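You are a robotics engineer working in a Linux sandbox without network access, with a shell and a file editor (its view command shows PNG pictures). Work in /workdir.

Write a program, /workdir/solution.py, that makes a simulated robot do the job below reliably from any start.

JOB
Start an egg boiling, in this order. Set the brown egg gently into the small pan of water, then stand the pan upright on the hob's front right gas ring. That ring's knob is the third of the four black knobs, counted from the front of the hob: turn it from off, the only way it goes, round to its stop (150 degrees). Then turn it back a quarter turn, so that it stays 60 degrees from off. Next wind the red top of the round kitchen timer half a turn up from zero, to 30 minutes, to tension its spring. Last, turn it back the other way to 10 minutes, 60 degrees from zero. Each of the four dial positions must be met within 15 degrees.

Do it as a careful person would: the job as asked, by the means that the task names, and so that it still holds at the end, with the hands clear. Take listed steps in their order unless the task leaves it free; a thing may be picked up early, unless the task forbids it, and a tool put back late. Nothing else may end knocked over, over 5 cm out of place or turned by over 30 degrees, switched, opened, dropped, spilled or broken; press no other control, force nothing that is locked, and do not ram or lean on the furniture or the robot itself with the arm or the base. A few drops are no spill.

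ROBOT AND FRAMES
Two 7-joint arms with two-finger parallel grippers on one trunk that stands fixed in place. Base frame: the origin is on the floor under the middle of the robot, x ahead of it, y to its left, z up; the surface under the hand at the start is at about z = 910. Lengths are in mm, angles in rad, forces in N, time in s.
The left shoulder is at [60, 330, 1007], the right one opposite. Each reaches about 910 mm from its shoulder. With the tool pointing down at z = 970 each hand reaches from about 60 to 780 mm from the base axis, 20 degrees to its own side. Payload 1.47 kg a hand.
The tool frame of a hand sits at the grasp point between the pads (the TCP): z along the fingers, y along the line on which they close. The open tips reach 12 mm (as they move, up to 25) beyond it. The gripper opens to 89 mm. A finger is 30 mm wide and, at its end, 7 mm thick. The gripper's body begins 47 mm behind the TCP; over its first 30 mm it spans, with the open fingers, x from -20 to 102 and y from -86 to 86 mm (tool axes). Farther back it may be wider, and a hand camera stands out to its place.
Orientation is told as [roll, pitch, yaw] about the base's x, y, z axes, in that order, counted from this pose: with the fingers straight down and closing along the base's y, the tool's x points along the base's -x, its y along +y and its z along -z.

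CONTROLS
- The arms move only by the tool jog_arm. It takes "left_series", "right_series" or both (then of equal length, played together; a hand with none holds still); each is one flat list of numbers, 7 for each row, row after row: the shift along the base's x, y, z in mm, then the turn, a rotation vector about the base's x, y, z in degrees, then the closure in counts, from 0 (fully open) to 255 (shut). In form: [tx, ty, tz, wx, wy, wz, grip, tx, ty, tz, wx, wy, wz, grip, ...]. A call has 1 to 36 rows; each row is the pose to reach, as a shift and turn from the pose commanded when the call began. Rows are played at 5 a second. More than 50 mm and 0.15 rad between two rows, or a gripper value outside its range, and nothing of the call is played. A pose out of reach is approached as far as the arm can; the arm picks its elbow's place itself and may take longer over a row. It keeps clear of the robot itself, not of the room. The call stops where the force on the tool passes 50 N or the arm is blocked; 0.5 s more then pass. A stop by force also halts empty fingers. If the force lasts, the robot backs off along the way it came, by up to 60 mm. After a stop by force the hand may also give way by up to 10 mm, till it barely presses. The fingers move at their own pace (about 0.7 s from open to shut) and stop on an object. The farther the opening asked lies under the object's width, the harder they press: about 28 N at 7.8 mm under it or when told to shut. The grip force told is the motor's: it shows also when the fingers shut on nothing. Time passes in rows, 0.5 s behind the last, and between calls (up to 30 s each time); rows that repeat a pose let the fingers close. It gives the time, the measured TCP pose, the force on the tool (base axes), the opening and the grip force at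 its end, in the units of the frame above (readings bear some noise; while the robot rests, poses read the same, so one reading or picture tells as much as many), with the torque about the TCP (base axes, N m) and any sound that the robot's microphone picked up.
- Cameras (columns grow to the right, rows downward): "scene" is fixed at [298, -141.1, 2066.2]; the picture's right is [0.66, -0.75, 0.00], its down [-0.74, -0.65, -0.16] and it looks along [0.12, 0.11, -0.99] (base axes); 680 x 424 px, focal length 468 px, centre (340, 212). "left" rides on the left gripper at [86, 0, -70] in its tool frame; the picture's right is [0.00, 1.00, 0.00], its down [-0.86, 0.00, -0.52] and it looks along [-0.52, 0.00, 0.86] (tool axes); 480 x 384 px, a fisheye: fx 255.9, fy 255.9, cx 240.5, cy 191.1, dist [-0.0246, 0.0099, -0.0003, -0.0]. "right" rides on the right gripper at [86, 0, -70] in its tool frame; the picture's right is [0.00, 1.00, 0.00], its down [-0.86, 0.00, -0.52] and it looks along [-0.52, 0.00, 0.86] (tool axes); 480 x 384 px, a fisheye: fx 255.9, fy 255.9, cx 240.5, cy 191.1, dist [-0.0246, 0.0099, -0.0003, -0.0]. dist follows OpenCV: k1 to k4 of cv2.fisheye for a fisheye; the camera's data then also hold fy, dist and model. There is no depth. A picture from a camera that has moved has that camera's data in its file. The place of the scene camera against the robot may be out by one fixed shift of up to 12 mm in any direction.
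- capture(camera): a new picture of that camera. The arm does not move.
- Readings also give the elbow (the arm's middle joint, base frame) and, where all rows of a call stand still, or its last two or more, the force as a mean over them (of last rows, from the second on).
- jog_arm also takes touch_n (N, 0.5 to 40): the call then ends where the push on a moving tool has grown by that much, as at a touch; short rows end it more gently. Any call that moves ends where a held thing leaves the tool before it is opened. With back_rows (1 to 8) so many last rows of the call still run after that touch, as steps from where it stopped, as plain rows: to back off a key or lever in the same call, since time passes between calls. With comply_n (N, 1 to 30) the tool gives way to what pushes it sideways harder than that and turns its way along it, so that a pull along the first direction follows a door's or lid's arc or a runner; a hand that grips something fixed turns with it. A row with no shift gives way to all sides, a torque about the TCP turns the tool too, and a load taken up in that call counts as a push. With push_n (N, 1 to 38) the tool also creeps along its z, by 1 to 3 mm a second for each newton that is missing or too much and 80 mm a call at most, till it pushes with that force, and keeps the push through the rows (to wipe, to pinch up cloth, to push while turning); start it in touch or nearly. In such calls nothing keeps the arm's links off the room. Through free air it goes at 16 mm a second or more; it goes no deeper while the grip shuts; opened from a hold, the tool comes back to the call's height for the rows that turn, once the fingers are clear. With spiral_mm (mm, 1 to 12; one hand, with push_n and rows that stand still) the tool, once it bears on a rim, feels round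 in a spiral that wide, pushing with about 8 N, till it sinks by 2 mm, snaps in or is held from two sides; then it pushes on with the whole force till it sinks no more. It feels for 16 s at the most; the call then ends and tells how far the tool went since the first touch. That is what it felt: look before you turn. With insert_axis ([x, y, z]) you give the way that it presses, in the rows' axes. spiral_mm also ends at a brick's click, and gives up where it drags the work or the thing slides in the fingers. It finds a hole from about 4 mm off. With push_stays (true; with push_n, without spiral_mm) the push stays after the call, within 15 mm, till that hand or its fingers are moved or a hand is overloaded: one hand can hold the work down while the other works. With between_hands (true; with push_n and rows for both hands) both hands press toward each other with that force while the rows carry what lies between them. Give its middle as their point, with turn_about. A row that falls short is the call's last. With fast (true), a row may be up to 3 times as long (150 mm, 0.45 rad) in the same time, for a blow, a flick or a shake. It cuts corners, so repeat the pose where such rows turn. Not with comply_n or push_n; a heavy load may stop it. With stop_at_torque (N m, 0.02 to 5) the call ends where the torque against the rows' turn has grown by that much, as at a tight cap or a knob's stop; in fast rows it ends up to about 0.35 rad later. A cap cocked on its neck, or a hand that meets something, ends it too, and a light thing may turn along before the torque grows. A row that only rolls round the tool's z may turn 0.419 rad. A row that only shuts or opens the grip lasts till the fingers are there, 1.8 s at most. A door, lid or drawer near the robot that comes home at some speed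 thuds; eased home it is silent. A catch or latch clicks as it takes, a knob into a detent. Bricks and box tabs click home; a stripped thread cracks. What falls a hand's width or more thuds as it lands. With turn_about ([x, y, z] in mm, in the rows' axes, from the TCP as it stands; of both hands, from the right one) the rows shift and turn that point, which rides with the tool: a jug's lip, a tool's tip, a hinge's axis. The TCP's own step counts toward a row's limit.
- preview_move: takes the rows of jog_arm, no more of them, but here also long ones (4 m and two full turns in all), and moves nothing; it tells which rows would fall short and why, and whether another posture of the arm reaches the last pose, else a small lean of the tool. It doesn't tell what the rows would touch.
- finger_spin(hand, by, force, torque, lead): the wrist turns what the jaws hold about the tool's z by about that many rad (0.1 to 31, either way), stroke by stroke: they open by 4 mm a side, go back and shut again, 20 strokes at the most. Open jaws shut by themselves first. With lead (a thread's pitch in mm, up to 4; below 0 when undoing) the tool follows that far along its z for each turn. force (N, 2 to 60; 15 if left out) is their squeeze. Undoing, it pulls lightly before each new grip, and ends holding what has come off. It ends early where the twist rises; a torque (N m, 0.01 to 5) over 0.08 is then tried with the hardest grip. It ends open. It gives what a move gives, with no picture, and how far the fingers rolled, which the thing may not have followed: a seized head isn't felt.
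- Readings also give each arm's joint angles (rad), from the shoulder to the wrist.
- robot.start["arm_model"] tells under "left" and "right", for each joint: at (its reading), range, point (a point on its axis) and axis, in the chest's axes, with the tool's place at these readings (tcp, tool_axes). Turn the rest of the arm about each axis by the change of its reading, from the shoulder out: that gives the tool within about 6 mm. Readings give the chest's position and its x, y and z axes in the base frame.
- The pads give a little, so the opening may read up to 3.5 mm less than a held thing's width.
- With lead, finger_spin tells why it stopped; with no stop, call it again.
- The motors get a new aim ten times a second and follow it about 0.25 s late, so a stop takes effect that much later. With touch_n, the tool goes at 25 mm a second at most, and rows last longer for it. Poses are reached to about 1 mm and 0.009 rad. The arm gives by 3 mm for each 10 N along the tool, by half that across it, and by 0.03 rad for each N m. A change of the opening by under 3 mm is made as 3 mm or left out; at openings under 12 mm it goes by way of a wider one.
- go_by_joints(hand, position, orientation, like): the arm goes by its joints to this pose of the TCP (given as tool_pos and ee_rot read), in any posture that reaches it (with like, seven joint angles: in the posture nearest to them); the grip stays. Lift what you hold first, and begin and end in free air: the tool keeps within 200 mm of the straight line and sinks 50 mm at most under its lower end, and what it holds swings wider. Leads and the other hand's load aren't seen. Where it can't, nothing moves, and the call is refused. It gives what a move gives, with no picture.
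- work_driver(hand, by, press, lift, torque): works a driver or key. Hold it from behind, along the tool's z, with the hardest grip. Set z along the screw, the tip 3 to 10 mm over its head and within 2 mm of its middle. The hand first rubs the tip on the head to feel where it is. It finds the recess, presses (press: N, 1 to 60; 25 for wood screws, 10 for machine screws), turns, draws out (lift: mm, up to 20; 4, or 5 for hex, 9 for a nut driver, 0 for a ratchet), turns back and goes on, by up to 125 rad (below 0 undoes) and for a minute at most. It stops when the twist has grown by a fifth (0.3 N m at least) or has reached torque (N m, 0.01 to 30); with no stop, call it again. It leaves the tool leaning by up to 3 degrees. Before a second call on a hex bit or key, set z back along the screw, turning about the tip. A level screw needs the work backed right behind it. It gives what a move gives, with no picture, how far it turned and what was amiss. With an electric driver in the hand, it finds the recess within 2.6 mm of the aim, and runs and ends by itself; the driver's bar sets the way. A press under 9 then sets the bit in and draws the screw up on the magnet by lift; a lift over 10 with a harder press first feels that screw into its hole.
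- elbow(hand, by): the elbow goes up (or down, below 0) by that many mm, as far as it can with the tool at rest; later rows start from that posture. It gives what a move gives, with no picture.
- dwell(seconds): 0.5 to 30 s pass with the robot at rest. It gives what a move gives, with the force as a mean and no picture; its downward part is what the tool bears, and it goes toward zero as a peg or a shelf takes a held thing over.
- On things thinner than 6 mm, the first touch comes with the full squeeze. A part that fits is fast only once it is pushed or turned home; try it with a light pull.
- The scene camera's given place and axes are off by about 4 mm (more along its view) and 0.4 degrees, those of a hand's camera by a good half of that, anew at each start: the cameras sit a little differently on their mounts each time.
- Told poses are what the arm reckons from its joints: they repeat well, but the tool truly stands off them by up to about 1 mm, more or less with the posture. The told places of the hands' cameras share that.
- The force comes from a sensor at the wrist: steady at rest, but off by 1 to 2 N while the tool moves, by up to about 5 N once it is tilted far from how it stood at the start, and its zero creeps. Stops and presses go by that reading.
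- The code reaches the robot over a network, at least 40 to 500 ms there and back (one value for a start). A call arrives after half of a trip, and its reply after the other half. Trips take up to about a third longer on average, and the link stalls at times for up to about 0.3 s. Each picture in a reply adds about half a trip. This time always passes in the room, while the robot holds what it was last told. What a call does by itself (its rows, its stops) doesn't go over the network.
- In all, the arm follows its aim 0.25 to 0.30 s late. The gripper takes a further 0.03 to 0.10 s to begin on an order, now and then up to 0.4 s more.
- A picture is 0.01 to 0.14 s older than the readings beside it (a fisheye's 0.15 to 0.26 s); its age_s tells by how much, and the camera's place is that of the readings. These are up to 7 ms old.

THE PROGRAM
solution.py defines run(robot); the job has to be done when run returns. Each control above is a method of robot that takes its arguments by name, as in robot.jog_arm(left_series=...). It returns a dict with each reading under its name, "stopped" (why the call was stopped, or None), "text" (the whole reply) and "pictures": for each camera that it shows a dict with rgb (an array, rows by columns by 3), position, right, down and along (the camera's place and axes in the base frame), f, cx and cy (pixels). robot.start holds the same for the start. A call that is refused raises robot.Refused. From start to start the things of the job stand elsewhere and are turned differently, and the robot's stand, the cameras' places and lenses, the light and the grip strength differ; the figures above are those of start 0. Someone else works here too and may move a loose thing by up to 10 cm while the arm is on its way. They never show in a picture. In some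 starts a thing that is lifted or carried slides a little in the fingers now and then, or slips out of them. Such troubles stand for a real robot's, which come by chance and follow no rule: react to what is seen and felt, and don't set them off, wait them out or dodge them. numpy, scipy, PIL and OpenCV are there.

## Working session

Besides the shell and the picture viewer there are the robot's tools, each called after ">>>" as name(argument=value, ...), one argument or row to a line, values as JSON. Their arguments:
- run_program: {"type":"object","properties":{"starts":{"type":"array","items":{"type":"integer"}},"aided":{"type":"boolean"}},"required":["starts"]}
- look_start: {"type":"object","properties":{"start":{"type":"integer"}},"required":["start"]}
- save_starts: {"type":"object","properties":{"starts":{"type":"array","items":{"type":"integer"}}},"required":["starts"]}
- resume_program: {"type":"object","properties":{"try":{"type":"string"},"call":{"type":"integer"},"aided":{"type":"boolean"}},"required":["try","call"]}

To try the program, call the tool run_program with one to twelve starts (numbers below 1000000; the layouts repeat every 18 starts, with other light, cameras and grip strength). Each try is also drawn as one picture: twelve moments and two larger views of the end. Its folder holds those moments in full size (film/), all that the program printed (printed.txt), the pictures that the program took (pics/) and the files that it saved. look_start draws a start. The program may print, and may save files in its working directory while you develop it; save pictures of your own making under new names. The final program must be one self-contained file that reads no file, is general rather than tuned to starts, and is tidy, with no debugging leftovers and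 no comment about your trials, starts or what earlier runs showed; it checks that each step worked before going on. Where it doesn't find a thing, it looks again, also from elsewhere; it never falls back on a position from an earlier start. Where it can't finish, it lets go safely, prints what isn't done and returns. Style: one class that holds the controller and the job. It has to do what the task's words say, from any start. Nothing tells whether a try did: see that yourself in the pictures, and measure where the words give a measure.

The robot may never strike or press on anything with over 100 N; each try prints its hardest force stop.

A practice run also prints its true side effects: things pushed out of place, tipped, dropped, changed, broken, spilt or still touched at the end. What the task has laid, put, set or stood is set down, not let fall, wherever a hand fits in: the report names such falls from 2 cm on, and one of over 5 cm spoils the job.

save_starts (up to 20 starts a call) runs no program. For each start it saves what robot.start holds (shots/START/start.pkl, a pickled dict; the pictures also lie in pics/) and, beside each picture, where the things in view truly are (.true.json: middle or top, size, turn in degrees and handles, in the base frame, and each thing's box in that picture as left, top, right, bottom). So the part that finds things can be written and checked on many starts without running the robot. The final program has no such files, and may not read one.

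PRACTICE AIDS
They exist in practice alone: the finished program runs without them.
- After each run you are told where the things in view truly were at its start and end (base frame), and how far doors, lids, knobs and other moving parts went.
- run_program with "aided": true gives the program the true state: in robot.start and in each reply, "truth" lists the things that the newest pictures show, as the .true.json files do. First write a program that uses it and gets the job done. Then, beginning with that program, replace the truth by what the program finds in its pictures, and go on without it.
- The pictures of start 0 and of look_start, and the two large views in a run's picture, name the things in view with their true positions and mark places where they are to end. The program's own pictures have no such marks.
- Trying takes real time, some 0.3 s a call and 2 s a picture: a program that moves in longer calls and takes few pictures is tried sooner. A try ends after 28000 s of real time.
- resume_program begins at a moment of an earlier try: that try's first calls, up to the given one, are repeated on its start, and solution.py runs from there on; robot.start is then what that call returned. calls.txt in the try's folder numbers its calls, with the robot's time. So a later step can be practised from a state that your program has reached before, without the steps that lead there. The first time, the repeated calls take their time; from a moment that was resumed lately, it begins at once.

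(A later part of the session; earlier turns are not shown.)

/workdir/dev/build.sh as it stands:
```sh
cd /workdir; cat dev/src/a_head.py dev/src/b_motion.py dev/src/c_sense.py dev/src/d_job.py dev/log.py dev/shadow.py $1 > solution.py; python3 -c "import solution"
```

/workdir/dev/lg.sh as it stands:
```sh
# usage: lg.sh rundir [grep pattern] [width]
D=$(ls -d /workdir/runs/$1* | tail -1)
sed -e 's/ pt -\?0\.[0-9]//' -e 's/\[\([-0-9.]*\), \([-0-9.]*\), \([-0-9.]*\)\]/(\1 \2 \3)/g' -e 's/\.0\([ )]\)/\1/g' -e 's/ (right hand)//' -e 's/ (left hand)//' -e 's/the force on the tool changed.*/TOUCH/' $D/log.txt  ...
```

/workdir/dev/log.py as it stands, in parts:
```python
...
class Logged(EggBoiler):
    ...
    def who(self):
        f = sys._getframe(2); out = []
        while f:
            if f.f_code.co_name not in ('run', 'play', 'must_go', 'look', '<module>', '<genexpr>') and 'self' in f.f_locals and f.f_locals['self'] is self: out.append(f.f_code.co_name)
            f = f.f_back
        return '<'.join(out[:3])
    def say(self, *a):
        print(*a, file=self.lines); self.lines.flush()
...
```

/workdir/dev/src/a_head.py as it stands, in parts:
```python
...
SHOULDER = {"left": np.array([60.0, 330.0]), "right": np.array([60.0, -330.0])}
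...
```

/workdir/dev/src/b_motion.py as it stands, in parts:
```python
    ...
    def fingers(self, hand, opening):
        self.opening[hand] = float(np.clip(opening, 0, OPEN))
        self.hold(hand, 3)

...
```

```bash
cd /workdir; python3 dev/scan.py 020; sh dev/lg.sh 020_start30 'carry|let_go|route|held_pan|LOOK' 190 | sed -n 5,40p; echo; sh dev/lg.sh 020_start43 'carry_pan|carry_low|let_go|route|held_pan|pick_pan' 190 | head -50
```

```text
== 020_start30 30 looks
  none find_index 22 view_scale<find_marks<read_scale 0.01
  none find_numerals 22 view_scale<find_marks<read_scale [0.16, 0.5, -5.0]
  none find_index 23 view_scale<find_marks<read_scale 0.01
  none find_index 24 view_scale<find_marks<read_scale 0.02
   burner 0.43 | by 3 3 3 | pan 0.72 0.78 0.68 0.76 0.84 0.82 0.76 | held_pan 0.75 0.77 0.68 | knob 0.67 0.68 | index 0.84 0.76 0.81 | tm [-12.2, 1.4] 180.0 [-12.3, -0.52] -117.1 [-12.7, -0.14]
== 020_start40 30 looks
  none find_index 24 view_scale<find_marks<read_scale 0.02
   burner 0.47 | by 3 4 3 | pan 0.74 0.82 0.64 0.82 0.87 0.77 0.81 0.83 0.77 | held_pan 0.73 0.7 0.67 | knob 0.62 0.65 | index 0.35 0.78 0.88 | tm [36.9, 1.3] 179.9 [35.7, -0.15] -117.6 [35.6, -0.66]
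== 020_start43 34 looks
  none find_index 27 view_scale<find_marks<read_scale 0.02
  none find_index 28 view_scale<find_marks<read_scale 0.03
  none find_numerals 28 view_scale<find_marks<read_scale [3.7, 0.75, 43.0]
   burner 0.46 | by 3 4 4 3 | pan 0.7 0.78 0.6 0.79 0.82 0.8 0.78 0.81 0.81 0.74 | held_pan 0.85 0.73 0.69 0.55 | knob 0.57 0.54 | index 0.87 0.86 0.83 | tm [-112.9, 0.98] 179.8 [-113.4, -4.1] -113.9 [-113.7, 2.09]
 LOOK 5 pick_egg<egg_into_pan
 26.7 r go<carry<carry_egg n4 p (401.8 -222.6 959.2) y -25.4 F (-0.2 -0.2 -0.5) M (0.04 -0.04 0) w 45.5/40 gf 17 {'fast': False} 
 28.2 r go<carry<carry_low n4 p (401.6 -222.9 989.4) y -25.3 F (-0.2 -0.3 -0.9) M (0.04 -0.03 -0.01) w 45.5/40 gf 17 {'fast': False} 
 31.2 r carry_low<carry_egg<egg_into_pan n11 p (565.9 -215.5 1030.3) y -29.8 F (-0.5 0 -0.8) M (0.01 -0.07 0) w 45.5/40 gf 17 
 LOOK 6 find_pan_past_egg<carry_egg<egg_into_pan
 35.4 r feel_down<carry_egg<egg_into_pan n14 p (565.8 -216.4 965.2) y -30.1 F (-0.3 0.3 -0.6) M (-0.04 -0.04 0.01) w 45.5/40 gf 17 {'touch_n': 4} 
 38.2 r feel_down<set_down<let_go n11 p (566.1 -215.6 946.2) y -30.1 F (-0.4 0 0.3) M (0 -0.05 0.01) w 45.5/40 gf 17 {'touch_n': 2} stopped in row 10: TOUCH
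 39.4 r feel_down<set_down<let_go n3 p (566.3 -215.6 946.2) y -30.1 F (0 0.1 -0.1) M (-0.02 0 0) w 45.5/40 gf 17 {'touch_n': 2} stopped in row 3: TOUCH
 41 r hold<fingers<let_go n3 p (566.4 -215.5 946.2) y -30.1 F (-0.1 0.1 0.1) M (-0.02 -0.02 0.01) w 57.7/58 gf 0 
 43.4 r go<rise<let_go n8 p (565.9 -216 1047.8) y -30 F (-0.2 -0.1 -0.1) M (0.02 -0.02 0) w 57.7/58 gf 0 {'fast': False} 
 LOOK 7 look_into_pan<egg_into_pan
 LOOK 8 survey_counter<pan_onto_ring
 LOOK 9 over_handle<pick_pan<pan_onto_ring
 LOOK 10 pick_pan<pan_onto_ring
 77.2 r go<carry<carry_pan n5 p (585.2 -318.2 975.7) y -81.2 pt 30 F (-0.5 -0.3 -7.1) M (-0.51 -0.16 -0.02) w 24.4/0 gf 28 {'fast': False} 
 LOOK 11 pan_in_hand<carry_pan<pan_onto_ring
 SEE find_held_pan [568.4, -218.4, 999.5, -80.2] dbg 0.75
 83.4 r carry_low<carry_pan<pan_onto_ring n21 p (539.6 -234.5 976.2) y -145 pt 30 F (-0.2 -0.1 -7.5) M (-0.35 0.48 0.02) w 24.4/0 gf 27 
 LOOK 12 pan_in_hand<carry_pan<pan_onto_ring
 SEE find_held_pan [620.8, -175.9, 998.5, -145.0] dbg 0.77
 90.3 r carry_low<carry_pan<pan_onto_ring n28 p (445.5 216.7 1020.8) y -144.8 pt 30.2 F (-0.2 0.1 -7.4) M (-0.39 0.47 0) w 24.4/0 gf 27 
 LOOK 13 pan_in_hand<carry_pan<pan_onto_ring
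 SEE find_held_pan [526.5, 275.7, 1044.6, -144.8] dbg 0.68
 91.9 r go<carry<carry_pan n2 p (449.5 218.5 1021.4) y -145.1 pt 30 F (-0.2 -0.2 -7.5) M (-0.35 0.47 0.01) w 24.4/0 gf 28 {'fast': False} 
 94.7 r feel_down<set_down<let_go n9 p (449.5 217.9 1003.5) y -145.4 pt 30.4 F (-0.1 0 -5.2) M (-0.22 0.36 -0.01) w 24.4/0 gf 28 {'touch_n': 4} stopped in row 9: TOUCH
 96 r feel_down<set_down<let_go n2 p (449 217.5 1003) y -145.5 pt 30.9 F (0.3 0.1 -4) M (-0.12 0.37 0.01) w 24.4/0 gf 27 {'touch_n': 4} stopped in row 2: TOUCH
 97.6 r hold<fingers<let_go n3 p (449.6 218.1 1003.5) y -145.2 pt 30 F (-0.4 -1 1.9) M (-0.04 0.09 0.07) w 51.9/52 gf 0 
 100.6 r go<rise<let_go n7 p (449.8 218.4 1086.9) y -145.2 pt 30.3 F (0 -0.4 -0.3) M (0.06 -0.02 0.04) w 51.9/52 gf 0 {'fast': False} 
 LOOK 14 pan_onto_ring
 LOOK 15 grip_knob<set_gas
 LOOK 16 grip_knob<set_gas
 LOOK 17 read_knob<set_gas
 LOOK 18 read_knob<set_gas
 LOOK 19 read_knob<set_gas
 140.4 l hold<fingers<let_go n3 p (599.4 111.2 945.4) y 142.1 F (0.2 0 -0.2) M (-0.01 0.03 0) w 51.9/52 gf 0 
 142.8 l go<rise<let_go n8 p (599.8 111.5 1048.3) y 142 F (0 -0.3 -0.4) M (0.03 0.01 0) w 51.9/52 gf 0 {'fast': False} 

 30.5 r go<carry<carry_low n5 p (476.3 -142.3 1005.9) y -75.1 F (0.4 -0.2 -0.4) M (0.03 0.06 0) w 46.4/43 gf 19 {'fast': False} 
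 33.4 r carry_low<carry_egg<egg_into_pan n10 p (587.6 -229.2 1029.5) y -49.9 F (-0.2 -0.2 -0.5) M (0.03 -0.03 0) w 46.4/43 gf 18 
 42.1 r feel_down<set_down<let_go n11 p (590.8 -232.5 945.2) y -49.9 F (0.4 0 0.4) M (0 0.02 0.01) w 46.4/43 gf 19 {'touch_n': 2} stopped in row 11: TOUCH
 43.5 r feel_down<set_down<let_go n3 p (590.8 -232.5 945.2) y -49.9 F (0.2 -0.3 0.4) M (0.03 0.01 0.01) w 46.4/43 gf 19 {'touch_n': 2} stopped in row 3: TOUCH
 45.6 r hold<fingers<let_go n3 p (590.9 -232.5 945.2) y -49.9 F (0.2 -0.2 0.2) M (0.03 0.04 0.01) w 58.9/58 gf 0 
 48.1 r go<rise<let_go n8 p (590.5 -232.3 1047.7) y -49.9 F (0.2 -0.3 -0.2) M (0.04 0.03 0) w 58.9/58 gf 0 {'fast': False} 
 LOOK 9 over_handle<pick_pan<pan_onto_ring
 71.2 r go<over_handle<pick_pan n2 p (589.1 -336.4 1040.1) y -90.1 pt 30.1 F (0.6 2.1 -1.6) M (-0.15 0.07 0.05) w 51.6/52 gf 0 {'fast': False} 
 74.7 r feel_down<pick_pan<pan_onto_ring n13 p (588.7 -336.1 979.3) y -90.1 pt 30.2 F (0.5 2 -1.3) M (-0.16 0.06 0.04) w 51.6/52 gf 0 {'touch_n': 4} 
 LOOK 10 pick_pan<pan_onto_ring
 78.6 r feel_down<set_down<pick_pan n9 p (589.1 -336.2 962.3) y -90 pt 29.6 F (1.3 2.9 -0.6) M (-0.27 0.12 0.11) w 51.6/52 gf 0 {'touch_n': 2.5} stopped in row 9: TOUCH
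 80.1 r feel_down<set_down<pick_pan n2 p (589.1 -337.2 960.7) y -90 pt 29.5 F (0.4 3 -0.1) M (-0.32 0.06 0.04) w 51.6/52 gf 0 {'touch_n': 2.5} stopped in row 2: TOUCH
 82.1 r hold<fingers<pick_pan n3 p (589.1 -336.6 961.7) y -90.1 pt 29.6 F (1.3 2.8 0.9) M (-0.26 0.04 0.02) w 24.3/0 gf 24 
 84.5 r go<carry<carry_pan n5 p (588.8 -336.1 974.6) y -90.1 pt 29.8 F (0.6 2.6 -2) M (-0.16 0.11 0.07) w 24.8/0 gf 24 {'fast': False} 
 LOOK 11 pan_in_hand<carry_pan<pan_onto_ring
 SEE find_held_pan [587.9, -235.1, 981.9, -90.1] dbg 0.85
 86.5 r feel_down<set_down<let_go n8 p (588.7 -336.2 974.6) y -90.1 pt 29.7 F (0.2 2.9 -1.1) M (-0.13 0.19 -0.03) w 24.8/0 gf 24 {'touch_n': 4} stopped in row 2: TOUCH
 88.2 r hold<fingers<let_go n3 p (588.7 -336.2 974.6) y -90.2 pt 29.7 F (0.5 2.2 -1.9) M (-0.13 0.07 0.04) w 52.4/52 gf 0 
 90.6 r go<rise<let_go n7 p (588.5 -336.8 1059.6) y -90.1 pt 29.7 F (0.7 2.2 -1.9) M (-0.14 0.09 0.06) w 52.4/52 gf 0 {'fast': False} 
 LOOK 14 over_handle<pick_pan<pan_onto_ring
 108.4 r go<over_handle<pick_pan n2 p (587.8 -337.6 1041.2) y -90.1 pt 29.6 F (0.4 2 -1.7) M (-0.13 0.05 0.03) w 52.4/52 gf 0 {'fast': False} 
 112 r feel_down<pick_pan<pan_onto_ring n13 p (587.5 -338 979.1) y -90.2 pt 29.7 F (0.4 2.1 -1.4) M (-0.16 0.06 0.03) w 52.4/52 gf 0 {'touch_n': 4} 
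 LOOK 15 pick_pan<pan_onto_ring
 115.7 r feel_down<set_down<pick_pan n9 p (588.4 -338.1 961.9) y -90.1 pt 29.3 F (0.1 3.4 -0.3) M (-0.34 0.04 0.01) w 52.4/52 gf 0 {'touch_n': 2.5} stopped in row 9: TOUCH
 117.2 r feel_down<set_down<pick_pan n2 p (587.8 -338.8 961.3) y -90.1 pt 28.9 F (0 2.4 0.1) M (-0.31 0.03 -0.01) w 52.4/52 gf 0 {'touch_n': 2.5} stopped in row 2: TOUCH
 119.1 r hold<fingers<pick_pan n3 p (588.1 -338.6 961.8) y -90.4 pt 29.4 F (-0.4 1 1.2) M (-0.36 0.11 0.01) w 24.3/0 gf 24 
 121.7 r go<carry<carry_pan n5 p (588.1 -338.6 973.7) y -90.3 pt 29.7 F (0.4 2.6 -8.2) M (-0.82 0.05 0.04) w 24.3/0 gf 24 {'fast': False} 
 LOOK 16 pan_in_hand<carry_pan<pan_onto_ring
 SEE find_held_pan [588.6, -235.6, 994.4, -91.3] dbg 0.73
 124.2 r go<carry<carry_low n5 p (588.5 -338.9 1017) y -90.1 pt 29.6 F (0.2 2.2 -9.2) M (-0.8 0.03 0.02) w 24.3/0 gf 23 {'fast': False} 
 127.2 r carry_low<carry_pan<pan_onto_ring n10 p (444.3 -292.7 992.4) y -90.4 pt 30.1 F (0.4 2.5 -9.3) M (-0.84 0.06 0.04) w 24.3/0 gf 24 
 LOOK 17 pan_in_hand<carry_pan<pan_onto_ring
 SEE find_held_pan [445.0, -189.7, 1014.6, -91.4] dbg 0.69
 135.2 r carry_low<carry_pan<pan_onto_ring n31 p (444.4 212.1 1020.7) y -145.3 pt 30 F (0.9 0.6 -9.1) M (-0.46 0.46 -0.11) w 24.3/0 gf 24 
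 LOOK 18 pan_in_hand<carry_pan<pan_onto_ring
 SEE find_held_pan [526.9, 266.3, 1015.9, -145.3] dbg 0.55
 137.9 r go<carry<carry_pan n2 p (448.8 218.8 1022.6) y -145.2 pt 30.1 F (0.3 1 -9.2) M (-0.43 0.47 -0.05) w 24.3/0 gf 24 {'fast': False} 
 141 r feel_down<set_down<let_go n10 p (448.9 219 1003.6) y -145.4 pt 30.4 F (0.6 1.2 -5.6) M (-0.28 0.4 -0.05) w 24.3/0 gf 24 {'touch_n': 4} stopped in row 10: TOUCH
 142.5 r feel_down<set_down<let_go n2 p (448.7 218.7 1003.3) y -145.5 pt 30.7 F (0.9 2 -5.5) M (-0.26 0.32 -0.1) w 24.3/0 gf 24 {'touch_n': 4} stopped in row 2: TOUCH
 144.2 r hold<fingers<let_go n3 p (449 219.2 1003.9) y -145.3 pt 29.8 F (-0.3 1.6 0) M (-0.21 0.03 -0.11) w 52.1/52 gf 0 
 147.3 r go<rise<let_go n7 p (448.8 218.4 1086.6) y -145 pt 30.1 F (0.6 1.2 -1.7) M (-0.07 -0.04 -0.05) w 52.1/52 gf 0 {'fast': False} 
 190.2 l hold<fingers<let_go n3 p (600 112.2 944.6) y 142 F (-0.3 -0.3 0) M (0.04 -0.05 0) w 52.1/52 gf 0 
 192.7 l go<rise<let_go n8 p (599.3 112.4 1048.4) y 142 F (-0.3 -0.5 0) M (0.08 -0.05 0) w 52.1/52 gf 0 {'fast': False} 
```

```bash
cd /workdir; cat > dev/x3.py <<'E'

class Faulty(Logged):
    def __init__(self, robot):
        super().__init__(robot); self.count = {}; self.egg0 = self.T['egg']['centre'][0]
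        self.plan = PLANS[int(round(self.egg0))]
    def hook(self, name):
        k = self.count[name] = self.count.get(name, 0) + 1
        f = self.plan.get((name, k))
        if f: self.say('#### FAULT', name, k); f(self)
def shift(what, d):
    return lambda b: setattr(b, what, getattr(b, what) + np.array(d, float))
def drop(b):
    keep = b.opening['right']; b.fingers('right', 70); b.fingers('right', keep)
def rehand(b):
    global SHOULDER
    b.force_left = True
PLANS = {
 357: {('look_into_pan', 1): shift('pan', (-90, 30)), ('pick_egg', 1): shift('egg', (80, 45)), ('carry_egg', 1): shift('pan', (-70, -60)),
       ('pick_pan', 1): shift('pan', (-60, 75)), ('read_scale', 1): shift('timer', (90, -35)), ('turn_timer', 1): shift('timer', (40, -90)), ('turn_timer', 2): shift('timer', (75, 60))},
 306: {('carry_low', 1): drop, ('carry_low', 4): drop, ('pan_route', 2): shift('ring', (22, -18)), ('let_go', 4): shift('ring', (-22, 18))},
 356: {('pick_egg', 1): shift('egg', (20, -95)), ('carry_egg', 1): shift('pan', (-30, 90)), ('pick_pan', 1): shift('pan', (20, -95)), ('turn_timer', 1): shift('timer', (95, -20))},
}
def _hooked(name):
    def f(self, *a, **k):
        self.hook(name); return getattr(Logged, name)(self, *a, **k)
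    return f
for _n in {n for p in PLANS.values() for n, _ in p}: setattr(Faulty, _n, _hooked(_n))
def run(robot):
    Faulty(robot).run()
E
sed -i "s/'<genexpr>')/'<genexpr>', 'f')/" dev/log.py; sh dev/build.sh dev/x3.py
```

```text
(no output)
```

>>> run_program(
  starts=[27,29,33],
  aided=true,
)

```text
start 27: the program ran to its end; ended at 257 s after 142 calls; force stops 0; side effects: none; picture: runs/021_start27/film.png
truly, at the start (base frame, mm): egg middle [357.0, -239.0, 929.0], turned -1.0 degrees; milk pan top [643.0, -250.0, 915.0], turned -116.0 degrees; milk pan middle [607.0, -316.0, 959.0], turned -116.0 degrees; front right gas ring top [530.0, 280.0, 953.0], turned -90.0 degrees; front right hob knob middle [600.0, 112.0, 929.0], turned to 0.0 degrees (shut 0.0, open 150.0); dial middle [411.0, -67.0, 958.0], turned to 0.0 degrees (shut 0.0, open 355.0); cork middle [420.0, -320.0, 928.0], turned -90.0 degrees; kitchen timer middle [411.0, -67.0, 927.0], turned 61.0 degrees; front left hob knob middle [460.0, 112.0, 929.0], turned to 0.0 degrees (shut 0.0, open 150.0); back left hob knob middle [530.0, 112.0, 929.0], turned to 0.0 degrees (shut 0.0, open 150.0)
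truly, at the end (base frame, mm): egg middle [520.0, 282.0, 977.0], turned -33.0 degrees; milk pan top [526.0, 285.0, 958.0], turned -145.0 degrees; milk pan middle [462.0, 246.0, 1002.0], turned -145.0 degrees; front right gas ring top [530.0, 280.0, 953.0], turned -90.0 degrees; front right hob knob middle [600.0, 112.0, 929.0], turned to 60.8 degrees (shut 0.0, open 150.0); dial middle [408.0, -71.0, 958.0], turned to 58.6 degrees (shut 0.0, open 355.0); cork middle [420.0, -320.0, 928.0], turned -90.0 degrees; kitchen timer middle [408.0, -71.0, 927.0], turned 62.0 degrees; left pan support middle [650.0, 525.0, 935.0], turned -90.0 degrees
truly, parts that move: front right hob knob turns from 0 (shut) to 150 (open) degrees: 0 at the start, 0 to 149.7 on the way, 60.8 at the end; dial turns from 0 (shut) to 355 (open) degrees: 0 at the start, 0 to 180.5 on the way, 58.6 at the end; front left hob knob turns from 0 (shut) to 150 (open) degrees: 0 at the start, 0 to 0 on the way, 0 at the end; back left hob knob turns from 0 (shut) to 150 (open) degrees: 0 at the start, 0 to 0 on the way, 0 at the end; oven temperature dial turns from 0 (shut) to 250 (open) degrees: 0 at the start, 0 to 0 on the way, 0 at the end; back right hob knob turns from 0 (shut) to 150 (open) degrees: 0 at the start, 0 to 0 on the way, 0 at the end; oven function dial turns from 0 (shut) to 160 (open) degrees: 45 at the start, 45 to 45 on the way, 45 at the end; dishwasher door turns from 0 (shut) to 88 (open) degrees: -0 at the start, -0 to -0 on the way, -0 at the end
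Done: the egg is in the pan on the ring, the gas is on and the timer runs.

start 29: the program ran to its end; ended at 167 s after 89 calls; force stops 1, the hardest at 50 N; side effects: hen egg broken; pan support right was pushed out of place; picture: runs/021_start29/film.png
truly, at the start (base frame, mm): egg middle [306.0, -225.0, 929.0], turned -11.0 degrees; milk pan top [540.0, -230.0, 915.0], turned -90.0 degrees; milk pan middle [536.0, -305.0, 959.0], turned -90.0 degrees; front right gas ring top [480.0, 280.0, 953.0], turned -90.0 degrees; front right hob knob middle [550.0, 112.0, 929.0], turned to 0.0 degrees (shut 0.0, open 150.0); dial middle [510.0, -32.0, 958.0], turned to 0.0 degrees (shut 0.0, open 355.0); kitchen timer middle [510.0, -32.0, 927.0], turned -78.0 degrees; cork middle [370.0, -320.0, 928.0], turned -90.0 degrees; front left hob knob middle [410.0, 112.0, 929.0], turned to 0.0 degrees (shut 0.0, open 150.0); back left hob knob middle [480.0, 112.0, 929.0], turned to 0.0 degrees (shut 0.0, open 150.0); hood light button middle [417.0, 353.0, 1640.0], slid to -0.0 (shut 0.0, open 2.0); kitchen roll middle [750.0, -33.0, 1042.0], turned -90.0 degrees; hood high speed button middle [417.0, 373.0, 1640.0], slid to -0.0 (shut 0.0, open 2.0)
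truly, at the end (base frame, mm): egg middle [5895.0, -1728.0, -60010.0], turned -11.0 degrees; milk pan top [481.0, 272.0, 956.0], turned -141.0 degrees; milk pan middle [414.0, 224.0, 983.0], turned -141.0 degrees; front right gas ring top [480.0, 280.0, 953.0], turned -90.0 degrees; front right hob knob middle [550.0, 112.0, 929.0], turned to 0.0 degrees (shut 0.0, open 150.0); dial middle [510.0, -32.0, 958.0], turned to 0.0 degrees (shut 0.0, open 355.0); cork middle [370.0, -320.0, 928.0], turned -90.0 degrees; left pan support middle [603.0, 559.0, 932.0], turned -93.0 degrees; kitchen timer middle [510.0, -32.0, 927.0], turned -78.0 degrees
truly, parts that move: front right hob knob turns from 0 (shut) to 150 (open) degrees: 0 at the start, 0 to 0 on the way, 0 at the end; dial turns from 0 (shut) to 355 (open) degrees: 0 at the start, 0 to 0 on the way, 0 at the end; front left hob knob turns from 0 (shut) to 150 (open) degrees: 0 at the start, 0 to 0 on the way, -0 at the end; back left hob knob turns from 0 (shut) to 150 (open) degrees: 0 at the start, 0 to 5.2 on the way, 5.2 at the end; hood light button slides from 0 (shut) to 2 (open) mm: -0 at the start, -0 to -0 on the way, -0 at the end; hood high speed button slides from 0 (shut) to 2 (open) mm: -0 at the start, -0 to -0 on the way, -0 at the end; oven temperature dial turns from 0 (shut) to 250 (open) degrees: 0 at the start, 0 to 0 on the way, 0 at the end; back right hob knob turns from 0 (shut) to 150 (open) degrees: 0 at the start, 0 to 0 on the way, 0 at the end
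Stopped: the pan is not to be seen. Not done: pan onto the ring, gas knob, timer

start 33: the program ran to its end; ended at 277 s after 132 calls; force stops 0; side effects: hen egg does not stay where it was left; picture: runs/021_start33/film.png
truly, at the start (base frame, mm): egg middle [356.0, -119.0, 929.0], turned -139.0 degrees; milk pan top [624.0, -252.0, 915.0], turned -178.0 degrees; milk pan middle [549.0, -251.0, 959.0], turned -178.0 degrees; front right gas ring top [480.0, 280.0, 953.0], turned -90.0 degrees; front right hob knob middle [550.0, 112.0, 929.0], turned to 0.0 degrees (shut 0.0, open 150.0); dial middle [432.0, -31.0, 958.0], turned to 0.0 degrees (shut 0.0, open 355.0); cork middle [370.0, -320.0, 928.0], turned -90.0 degrees; kitchen timer middle [432.0, -31.0, 927.0], turned 86.0 degrees; front left hob knob middle [410.0, 112.0, 929.0], turned to 0.0 degrees (shut 0.0, open 150.0); back left hob knob middle [480.0, 112.0, 929.0], turned to 0.0 degrees (shut 0.0, open 150.0)
truly, at the end (base frame, mm): egg middle [473.0, 281.0, 977.0], turned -106.0 degrees; milk pan top [482.0, 281.0, 958.0], turned -145.0 degrees; milk pan middle [418.0, 242.0, 1002.0], turned -145.0 degrees; front right gas ring top [480.0, 280.0, 953.0], turned -90.0 degrees; front right hob knob middle [550.0, 112.0, 929.0], turned to 60.8 degrees (shut 0.0, open 150.0); dial middle [432.0, -32.0, 958.0], turned to 58.6 degrees (shut 0.0, open 355.0); cork middle [370.0, -320.0, 928.0], turned -90.0 degrees; left pan support middle [600.0, 525.0, 935.0], turned -90.0 degrees; kitchen timer middle [432.0, -32.0, 927.0], turned 86.0 degrees; air fryer timer dial middle [478.0, 885.0, 1140.0], turned to 0.0 degrees (shut 0.0, open 270.0); right pan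 support middle [600.0, 280.0, 935.0], turned -90.0 degrees
truly, parts that move: front right hob knob turns from 0 (shut) to 150 (open) degrees: 0 at the start, 0 to 148.8 on the way, 60.8 at the end; dial turns from 0 (shut) to 355 (open) degrees: 0 at the start, 0 to 178 on the way, 58.6 at the end; front left hob knob turns from 0 (shut) to 150 (open) degrees: 0 at the start, 0 to 0 on the way, 0 at the end; back left hob knob turns from 0 (shut) to 150 (open) degrees: 0 at the start, 0 to 0 on the way, 0 at the end; back right hob knob turns from 0 (shut) to 150 (open) degrees: 0 at the start, 0 to 0 on the way, 0 at the end; dishwasher door turns from 0 (shut) to 88 (open) degrees: -0 at the start, -0 to -0 on the way, -0 at the end; air fryer timer dial turns from 0 (shut) to 270 (open) degrees: 0 at the start, 0 to 0 on the way, 0 at the end
Done: the egg is in the pan on the ring, the gas is on and the timer runs.
```

```bash
cd /workdir; sh dev/lg.sh 021_start29 . 175 | grep -v 'find_bystanders\|find_timer\|egg_grasp' | sed -e 's/ knob 0 tim.*//' -e "s/{'fast': [A-Za-z]*}//" -e 's/ M ([^)]*)//' | sed -n '14,125p'
```

```text
 14.6 r go<travel<pick_egg n9 p (304.6 -225.4 1048.1) y -100.1 F (-0.3 0 0.1) w 62.8/63 gf 0  
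 LOOK 4 pick_egg<egg_into_pan egg (306 -225 929) pan (540 -230 915) -90 0
 SEE find_egg [[304.3, -219.8], 80.6] dbg [[22.9, 25.8], 0.02, 0.16]
 16.3 r go<pick_egg<egg_into_pan n2 p (304.3 -219.7 1036) y -100.2 F (-0.6 0.2 0.3) w 62.8/63 gf 0  
 20.7 r feel_down<pick_egg<egg_into_pan n19 p (304.7 -218.9 940.7) y -100.2 F (-0.3 0.2 0.2) w 62.8/63 gf 0 {'touch_n': 4} 
 LOOK 5 pick_egg<egg_into_pan egg (306 -225 929) pan (540 -230 915) -90 0
 SEE find_egg [[304.8, -219.2], 96.1] dbg [[21.8, 22.8], 0.03, 0.12]
 23.1 r hold<fingers<pick_egg n3 p (304.7 -218.9 940.8) y -100.2 F (-0.2 0.2 0.5) w 42.4/37 gf 17 
 24.6 r go<carry<carry_egg n4 p (304.6 -219.7 959.6) y -100.2 F (-0.4 0.1 -0.3) w 42.4/37 gf 17  
#### FAULT carry_low 1
 26.3 r hold<fingers<hook n3 p (304.6 -219.7 959.6) y -100.2 F (-0.7 0.1 0.2) w 69.6/70 gf 0 ['heard: crash']
 27.9 r hold<fingers<hook n3 p (305 -218.3 971) y -100.1 F (-8.3 -1.4 23) w 38.9/37 gf 6 
 29.5 r go<carry<carry_low n3 p (304.1 -217.2 968.9) y -99.6 F (-2.9 0.8 5.3) w 51.6/37 gf 4  stopped in row 3: the force on the tool passed
 31.9 r go<carry<carry_low n3 p (310 -216.9 966.6) y -99.6 F (-0.1 0.5 3.1) w 34.0/37 gf 1  stopped in row 3: the held thing left the tool
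 33.3 r hold<fingers<let_go n3 p (309.8 -217.5 966.7) y -99.5 F (-0.8 0.6 3.6) w 54.0/52 gf 1 
 35.4 r go<rise<let_go n7 p (309.1 -217.7 1049.8) y -99.5 F (-0.3 0.1 0.3) w 52.4/52 gf 0  
 37.9 r go<travel<look_into_pan n9 p (502.3 -235.8 1090.2) y -168 pt 30 F (-0.6 0.2 -0.1) w 88.8/89 gf 0  
 LOOK 6 look_into_pan<egg_into_pan egg (5895 -1728 -60010) pan (540 -230 915) -90 0
 SEE find_pan [[540.6, -227.5], -89.0] dbg 0.77
 SEE find_egg None dbg None
 42.9 r go<travel<survey_counter n19 p (339.4 -150 1220) y -0.1 F (-0.5 -0.1 0) w 88.8/89 gf 0  
 LOOK 7 survey_counter<egg_into_pan egg (5895 -1728 -60010) pan (540 -230 915) -90 0
 SEE find_pan [[543.2, -234.2], -92.0] dbg 0.64
 SEE find_egg [[295.2, -227.1], 80.7] dbg [[21.7, 29.0], 0.05, 0.16]
 48.2 r go<travel<look_into_pan n19 p (504.1 -241.8 1090) y -168.7 pt 30 F (-0.3 0.4 0.1) w 88.8/89 gf 0  
 LOOK 8 look_into_pan<egg_into_pan egg (5895 -1728 -60010) pan (540 -230 915) -90 0
 SEE find_pan [[540.1, -227.0], -89.0] dbg 0.78
 SEE find_egg None dbg None
 51.3 r go<travel<pick_egg n9 p (295 -226.9 1048.1) y -100.1 F (-0.3 0.5 0.3) w 62.8/63 gf 0  
 LOOK 9 pick_egg<egg_into_pan egg (5895 -1728 -60010) pan (540 -230 915) -90 0
 SEE find_egg [[292.7, -222.3], 77.6] dbg [[21.7, 25.7], 0.04, 0.06]
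 52.6 r go<pick_egg<egg_into_pan n2 p (292.9 -222.2 1036.4) y -100.2 F (-0.3 0.1 0.3) w 62.8/63 gf 0  
 57.3 r feel_down<pick_egg<egg_into_pan n20 p (292.8 -222.5 940.2) y -99.8 F (-0.4 0.3 0.3) w 62.8/63 gf 0 {'touch_n': 4} 
 LOOK 10 pick_egg<egg_into_pan egg (5895 -1728 -60010) pan (540 -230 915) -90 0
 SEE find_egg [[293.5, -220.3], 149.0] dbg [[21.8, 22.4], 0.07, 0.06]
 59.7 r hold<fingers<pick_egg n3 p (293.1 -222.2 941) y -99.8 F (-1 -0.1 3) w 42.0/37 gf 16 
 61.2 r go<carry<carry_egg n4 p (292.6 -222.5 958.2) y -99.8 F (-0.4 0.4 -0.5) w 42.0/37 gf 17  
 65.2 r carry_low<carry_egg<egg_into_pan n17 p (540 -226.9 1030.2) y -100.3 F (-0.2 0.3 -0.2) w 42.0/37 gf 17 
 LOOK 11 find_pan_past_egg<carry_egg<egg_into_pan egg (5895 -1728 -60010) pan (540 -230 915) -90 0
 SEE find_pan [[538.5, -229.3], -87.0] dbg 0.53
 69.3 r feel_down<carry_egg<egg_into_pan n14 p (540.1 -226.9 965.1) y -100.2 F (-0.3 0.5 -0.1) w 42.0/37 gf 16 {'touch_n': 4} 
 72 r feel_down<set_down<let_go n11 p (539.8 -226.9 945.9) y -100.2 F (-0.2 0.6 0.3) w 42.0/37 gf 17 {'touch_n': 2} stopped in row 10: TOUCH
 73.1 r feel_down<set_down<let_go n3 p (539.8 -226.9 945.9) y -100.2 F (-0.4 0.1 0.5) w 42.0/37 gf 16 {'touch_n': 2} stopped in row 2: TOUCH
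 74.5 r hold<fingers<let_go n3 p (539.8 -226.9 946) y -100.2 F (-0.5 0.1 0.6) w 53.5/54 gf 0 
 76.8 r go<rise<let_go n8 p (539.7 -226.9 1048.3) y -100.2 F (-0.4 0.4 0.1) w 53.5/54 gf 0  
 78.7 r go<travel<look_into_pan n6 p (409.5 -227.2 1057.4) y -100.2 F (-0.2 0.4 -0.1) w 88.3/89 gf 0  
 81.2 r go<travel<look_into_pan n9 p (369.9 -237.5 1089.9) y -168.1 pt 30.2 F (-0.1 0.5 0.1) w 88.3/89 gf 0  
 83 r go<travel<look_into_pan n6 p (500.1 -237.5 1090.1) y -168 pt 30.1 F (-0.3 0.3 0.1) w 88.3/89 gf 0  
 LOOK 12 look_into_pan<egg_into_pan egg (5895 -1728 -60010) pan (540 -230 915) -90 0
 SEE find_pan [[540.5, -227.2], -89.0] dbg 0.79
 SEE find_egg [[536.1, -223.1], 84.8] dbg [[21.0, 28.9], 0.03, 0.25]
 88.1 r go<travel<survey_counter n19 p (339.5 -149.8 1220.3) y -0.2 F (0 0 0.1) w 88.3/89 gf 0  
 LOOK 13 survey_counter<pan_onto_ring egg (5895 -1728 -60010) pan (540 -230 915) -90 0
 89.5 r go<travel<over_handle n2 p (329.3 -149.6 1220.1) y -0.3 F (-0.1 0.2 0.4) w 51.6/52 gf 0  
 92.3 r go<travel<over_handle n11 p (412.7 -331.4 1058.3) y -88.9 pt 30.3 F (-0.3 0.3 0.1) w 51.6/52 gf 0  
 94.2 r go<travel<over_handle n6 p (542.3 -331.2 1049.2) y -88.8 pt 29.8 F (-0.5 0.3 0.2) w 51.6/52 gf 0  
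 LOOK 14 over_handle<pick_pan<pan_onto_ring egg (5895 -1728 -60010) pan (540 -230 915) -90 0
 SEE find_pan [[538.4, -228.0], -90.0] dbg 0.82
 95.8 r go<over_handle<pick_pan n2 p (538.5 -331.7 1040.4) y -90 pt 30 F (-0.3 0.3 0.4) w 51.6/52 gf 0  
 99.1 r feel_down<pick_pan<pan_onto_ring n13 p (538.7 -331.8 979.9) y -90.1 pt 30 F (-0.4 0.5 0.4) w 51.6/52 gf 0 {'touch_n': 4} 
 LOOK 15 pick_pan<pan_onto_ring egg (5895 -1728 -60010) pan (540 -230 915) -90 0
 SEE find_pan [[538.4, -228.2], -90.0] dbg 0.82
 102.4 r feel_down<set_down<pick_pan n9 p (539.3 -332.4 961.4) y -90 pt 29.6 F (-0.1 0.1 2.6) w 51.6/52 gf 0 {'touch_n': 2.5} stopped in row 9: TOUCH
 103.5 r feel_down<set_down<pick_pan n2 p (538.7 -332.9 958.4) y -90.1 pt 29.5 F (-0.2 -0.8 3.3) w 51.6/52 gf 0 {'touch_n': 2.5} 
 105.3 r hold<fingers<pick_pan n3 p (538.9 -333 958.4) y -89.9 pt 29.7 F (-0.4 -0.7 3.5) w 24.4/0 gf 28 
 107.4 r go<carry<carry_pan n5 p (538.6 -332.2 970.8) y -89.9 pt 30 F (-0.3 -0.1 -7.1) w 24.4/0 gf 28  
 LOOK 16 pan_in_hand<carry_pan<pan_onto_ring egg (5895 -1728 -60010) pan (538 -230 929) -90 2
 SEE find_held_pan [536.4, -231.2, 999.4, -89.9] dbg 0.72
 109.4 r go<carry<carry_low n5 p (539 -332.5 1013.2) y -90.1 pt 30 F (-0.4 0 -7.3) w 24.4/0 gf 27  
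 113 r carry_low<carry_pan<pan_onto_ring n15 p (353.7 -201.6 972.1) y -89.8 pt 30.2 F (0 0 -7) w 24.4/0 gf 28 
 LOOK 17 pan_in_hand<carry_pan<pan_onto_ring egg (5895 -1728 -60010) pan (353 -99 931) -90 2
 SEE find_held_pan [352.3, -100.6, 1000.7, -90.8] dbg 0.69
#### FAULT carry_low 4
 115 r hold<fingers<hook n3 p (354 -201.5 972.6) y -89.7 pt 30 F (-0.3 0.3 0.4) w 70.0/70 gf 0 
 116.9 r hold<fingers<hook n3 p (354 -201.5 972.6) y -89.7 pt 30 F (-0.4 -0.6 1.3) w 24.8/0 gf 28 
 122.7 r carry_low<carry_pan<pan_onto_ring n26 p (383.1 212.9 1018.9) y -145.4 pt 28.2 F (-18.1 -14.1 0.3) w 24.8/0 gf 28 
 124.7 r go<carry<carry_low n4 p (393.8 214.4 1046) y -145.2 pt 30 F (0.3 -0.3 -7.2) w 24.8/0 gf 27  
 126.8 r go<carry<carry_low n3 p (382.9 213.2 1049) y -145 pt 30 F (0.1 0.6 -7.4) w 24.8/0 gf 28  
 127.8 r go<carry<carry_low n2 p (394.6 215.6 1048.8) y -145 pt 30 F (-0.2 0.4 -7.3) w 24.8/0 gf 28  
 LOOK 18 pan_in_hand<carry_pan<pan_onto_ring egg (5895 -1728 -60010) pan (469 267 978) -146 7
 SEE find_held_pan [472.8, 271.2, 1045.9, -147.0] dbg 0.69
 129.2 r go<carry<carry_pan n2 p (400.5 219.6 1048.3) y -145 pt 30 F (-0.1 0 -6.9) w 24.8/0 gf 28  
 131.7 r feel_down<set_down<let_go n20 p (399.5 219 1032.5) y -145 pt 31.1 F (0.5 1.1 -5.1) w 24.8/0 gf 28 {'touch_n': 4} stopped in row 9: TOUCH
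 134 r feel_down<set_down<let_go n14 p (400.4 219.5 1017.5) y -145.2 pt 31.2 F (0.3 1.3 -2.9) w 24.8/0 gf 28 {'touch_n': 4} stopped in row 8: TOUCH
 135.2 r feel_down<set_down<let_go n8 p (400.3 219.7 1016.6) y -145.2 pt 30.4 F (-0.2 0.7 -2.7) w 24.8/0 gf 28 {'touch_n': 4} stopped in row 3: TOUCH
 136.9 r hold<fingers<let_go n3 p (400.1 219.7 1016.7) y -145.3 pt 30.3 F (-1.9 -0.4 -1.2) w 52.0/52 gf 0 
 139.8 r go<rise<let_go n7 p (400.3 219.4 1095.1) y -145 pt 30.2 F (-0.3 0.4 -0.1) w 52.0/52 gf 0  
 LOOK 19 pan_onto_ring egg (5895 -1728 -60010) pan (481 272 956) -141 12
 SEE find_pan None dbg 0.37
 141.8 r go<travel<look_into_pan n4 p (403.9 162.1 1089.4) y -125 pt 30 F (-0.2 0.5 -0.2) w 88.8/89 gf 0  
 LOOK 20 look_into_pan<pan_onto_ring egg (5895 -1728 -60010) pan (481 272 956) -141 12
 SEE find_pan None dbg 0.32
 145.7 r go<travel<survey_counter n14 p (339.6 -150.1 1219.7) y -0.2 F (-0.2 0.3 0.2) w 88.8/89 gf 0  
 LOOK 21 survey_counter<look_into_pan<pan_onto_ring egg (5895 -1728 -60010) pan (481 272 956) -141 12
 SEE find_pan None dbg 0.27
 150.5 r go<travel<survey_counter n18 p (439.8 -240.6 1150.2) y -164.7 pt 30.1 F (-0.2 0.2 -0.2) w 88.8/89 gf 0  
 LOOK 22 survey_counter<look_into_pan<pan_onto_ring egg (5895 -1728 -60010) pan (481 272 956) -141 12
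 SEE find_pan None dbg 0.26
 154.9 r go<travel<survey_counter n16 p (330.3 -299.9 1199.6) y -25.1 F (0.3 0.6 0.3) w 88.8/89 gf 0  
 LOOK 23 survey_counter<look_into_pan<pan_onto_ring egg (5895 -1728 -60010) pan (481 272 956) -141 12
 SEE find_pan None dbg 0.3
 158.9 r go<travel<survey_counter n14 p (440.5 -59.6 1150.4) y -145.2 pt 30 F (0.1 0 0.2) w 88.8/89 gf 0  
 LOOK 24 survey_counter<look_into_pan<pan_onto_ring egg (5895 -1728 -60010) pan (481 272 956) -141 12
 SEE find_pan None dbg 0.25
 163.3 r go<travel<survey_counter n16 p (289.2 -30.1 1230.1) y -5 F (0.3 0.3 0) w 88.8/89 gf 0  
 LOOK 25 survey_counter<look_into_pan<pan_onto_ring egg (5895 -1728 -60010) pan (481 272 956) -141 12
 SEE find_pan None dbg 0.24
#### FAULT let_go 4
 166.9 r go<travel<park n12 p (300.2 -330.3 1170.2) y -44.7 F (0.1 0.6 -0.1) w 88.8/89 gf 0  
```

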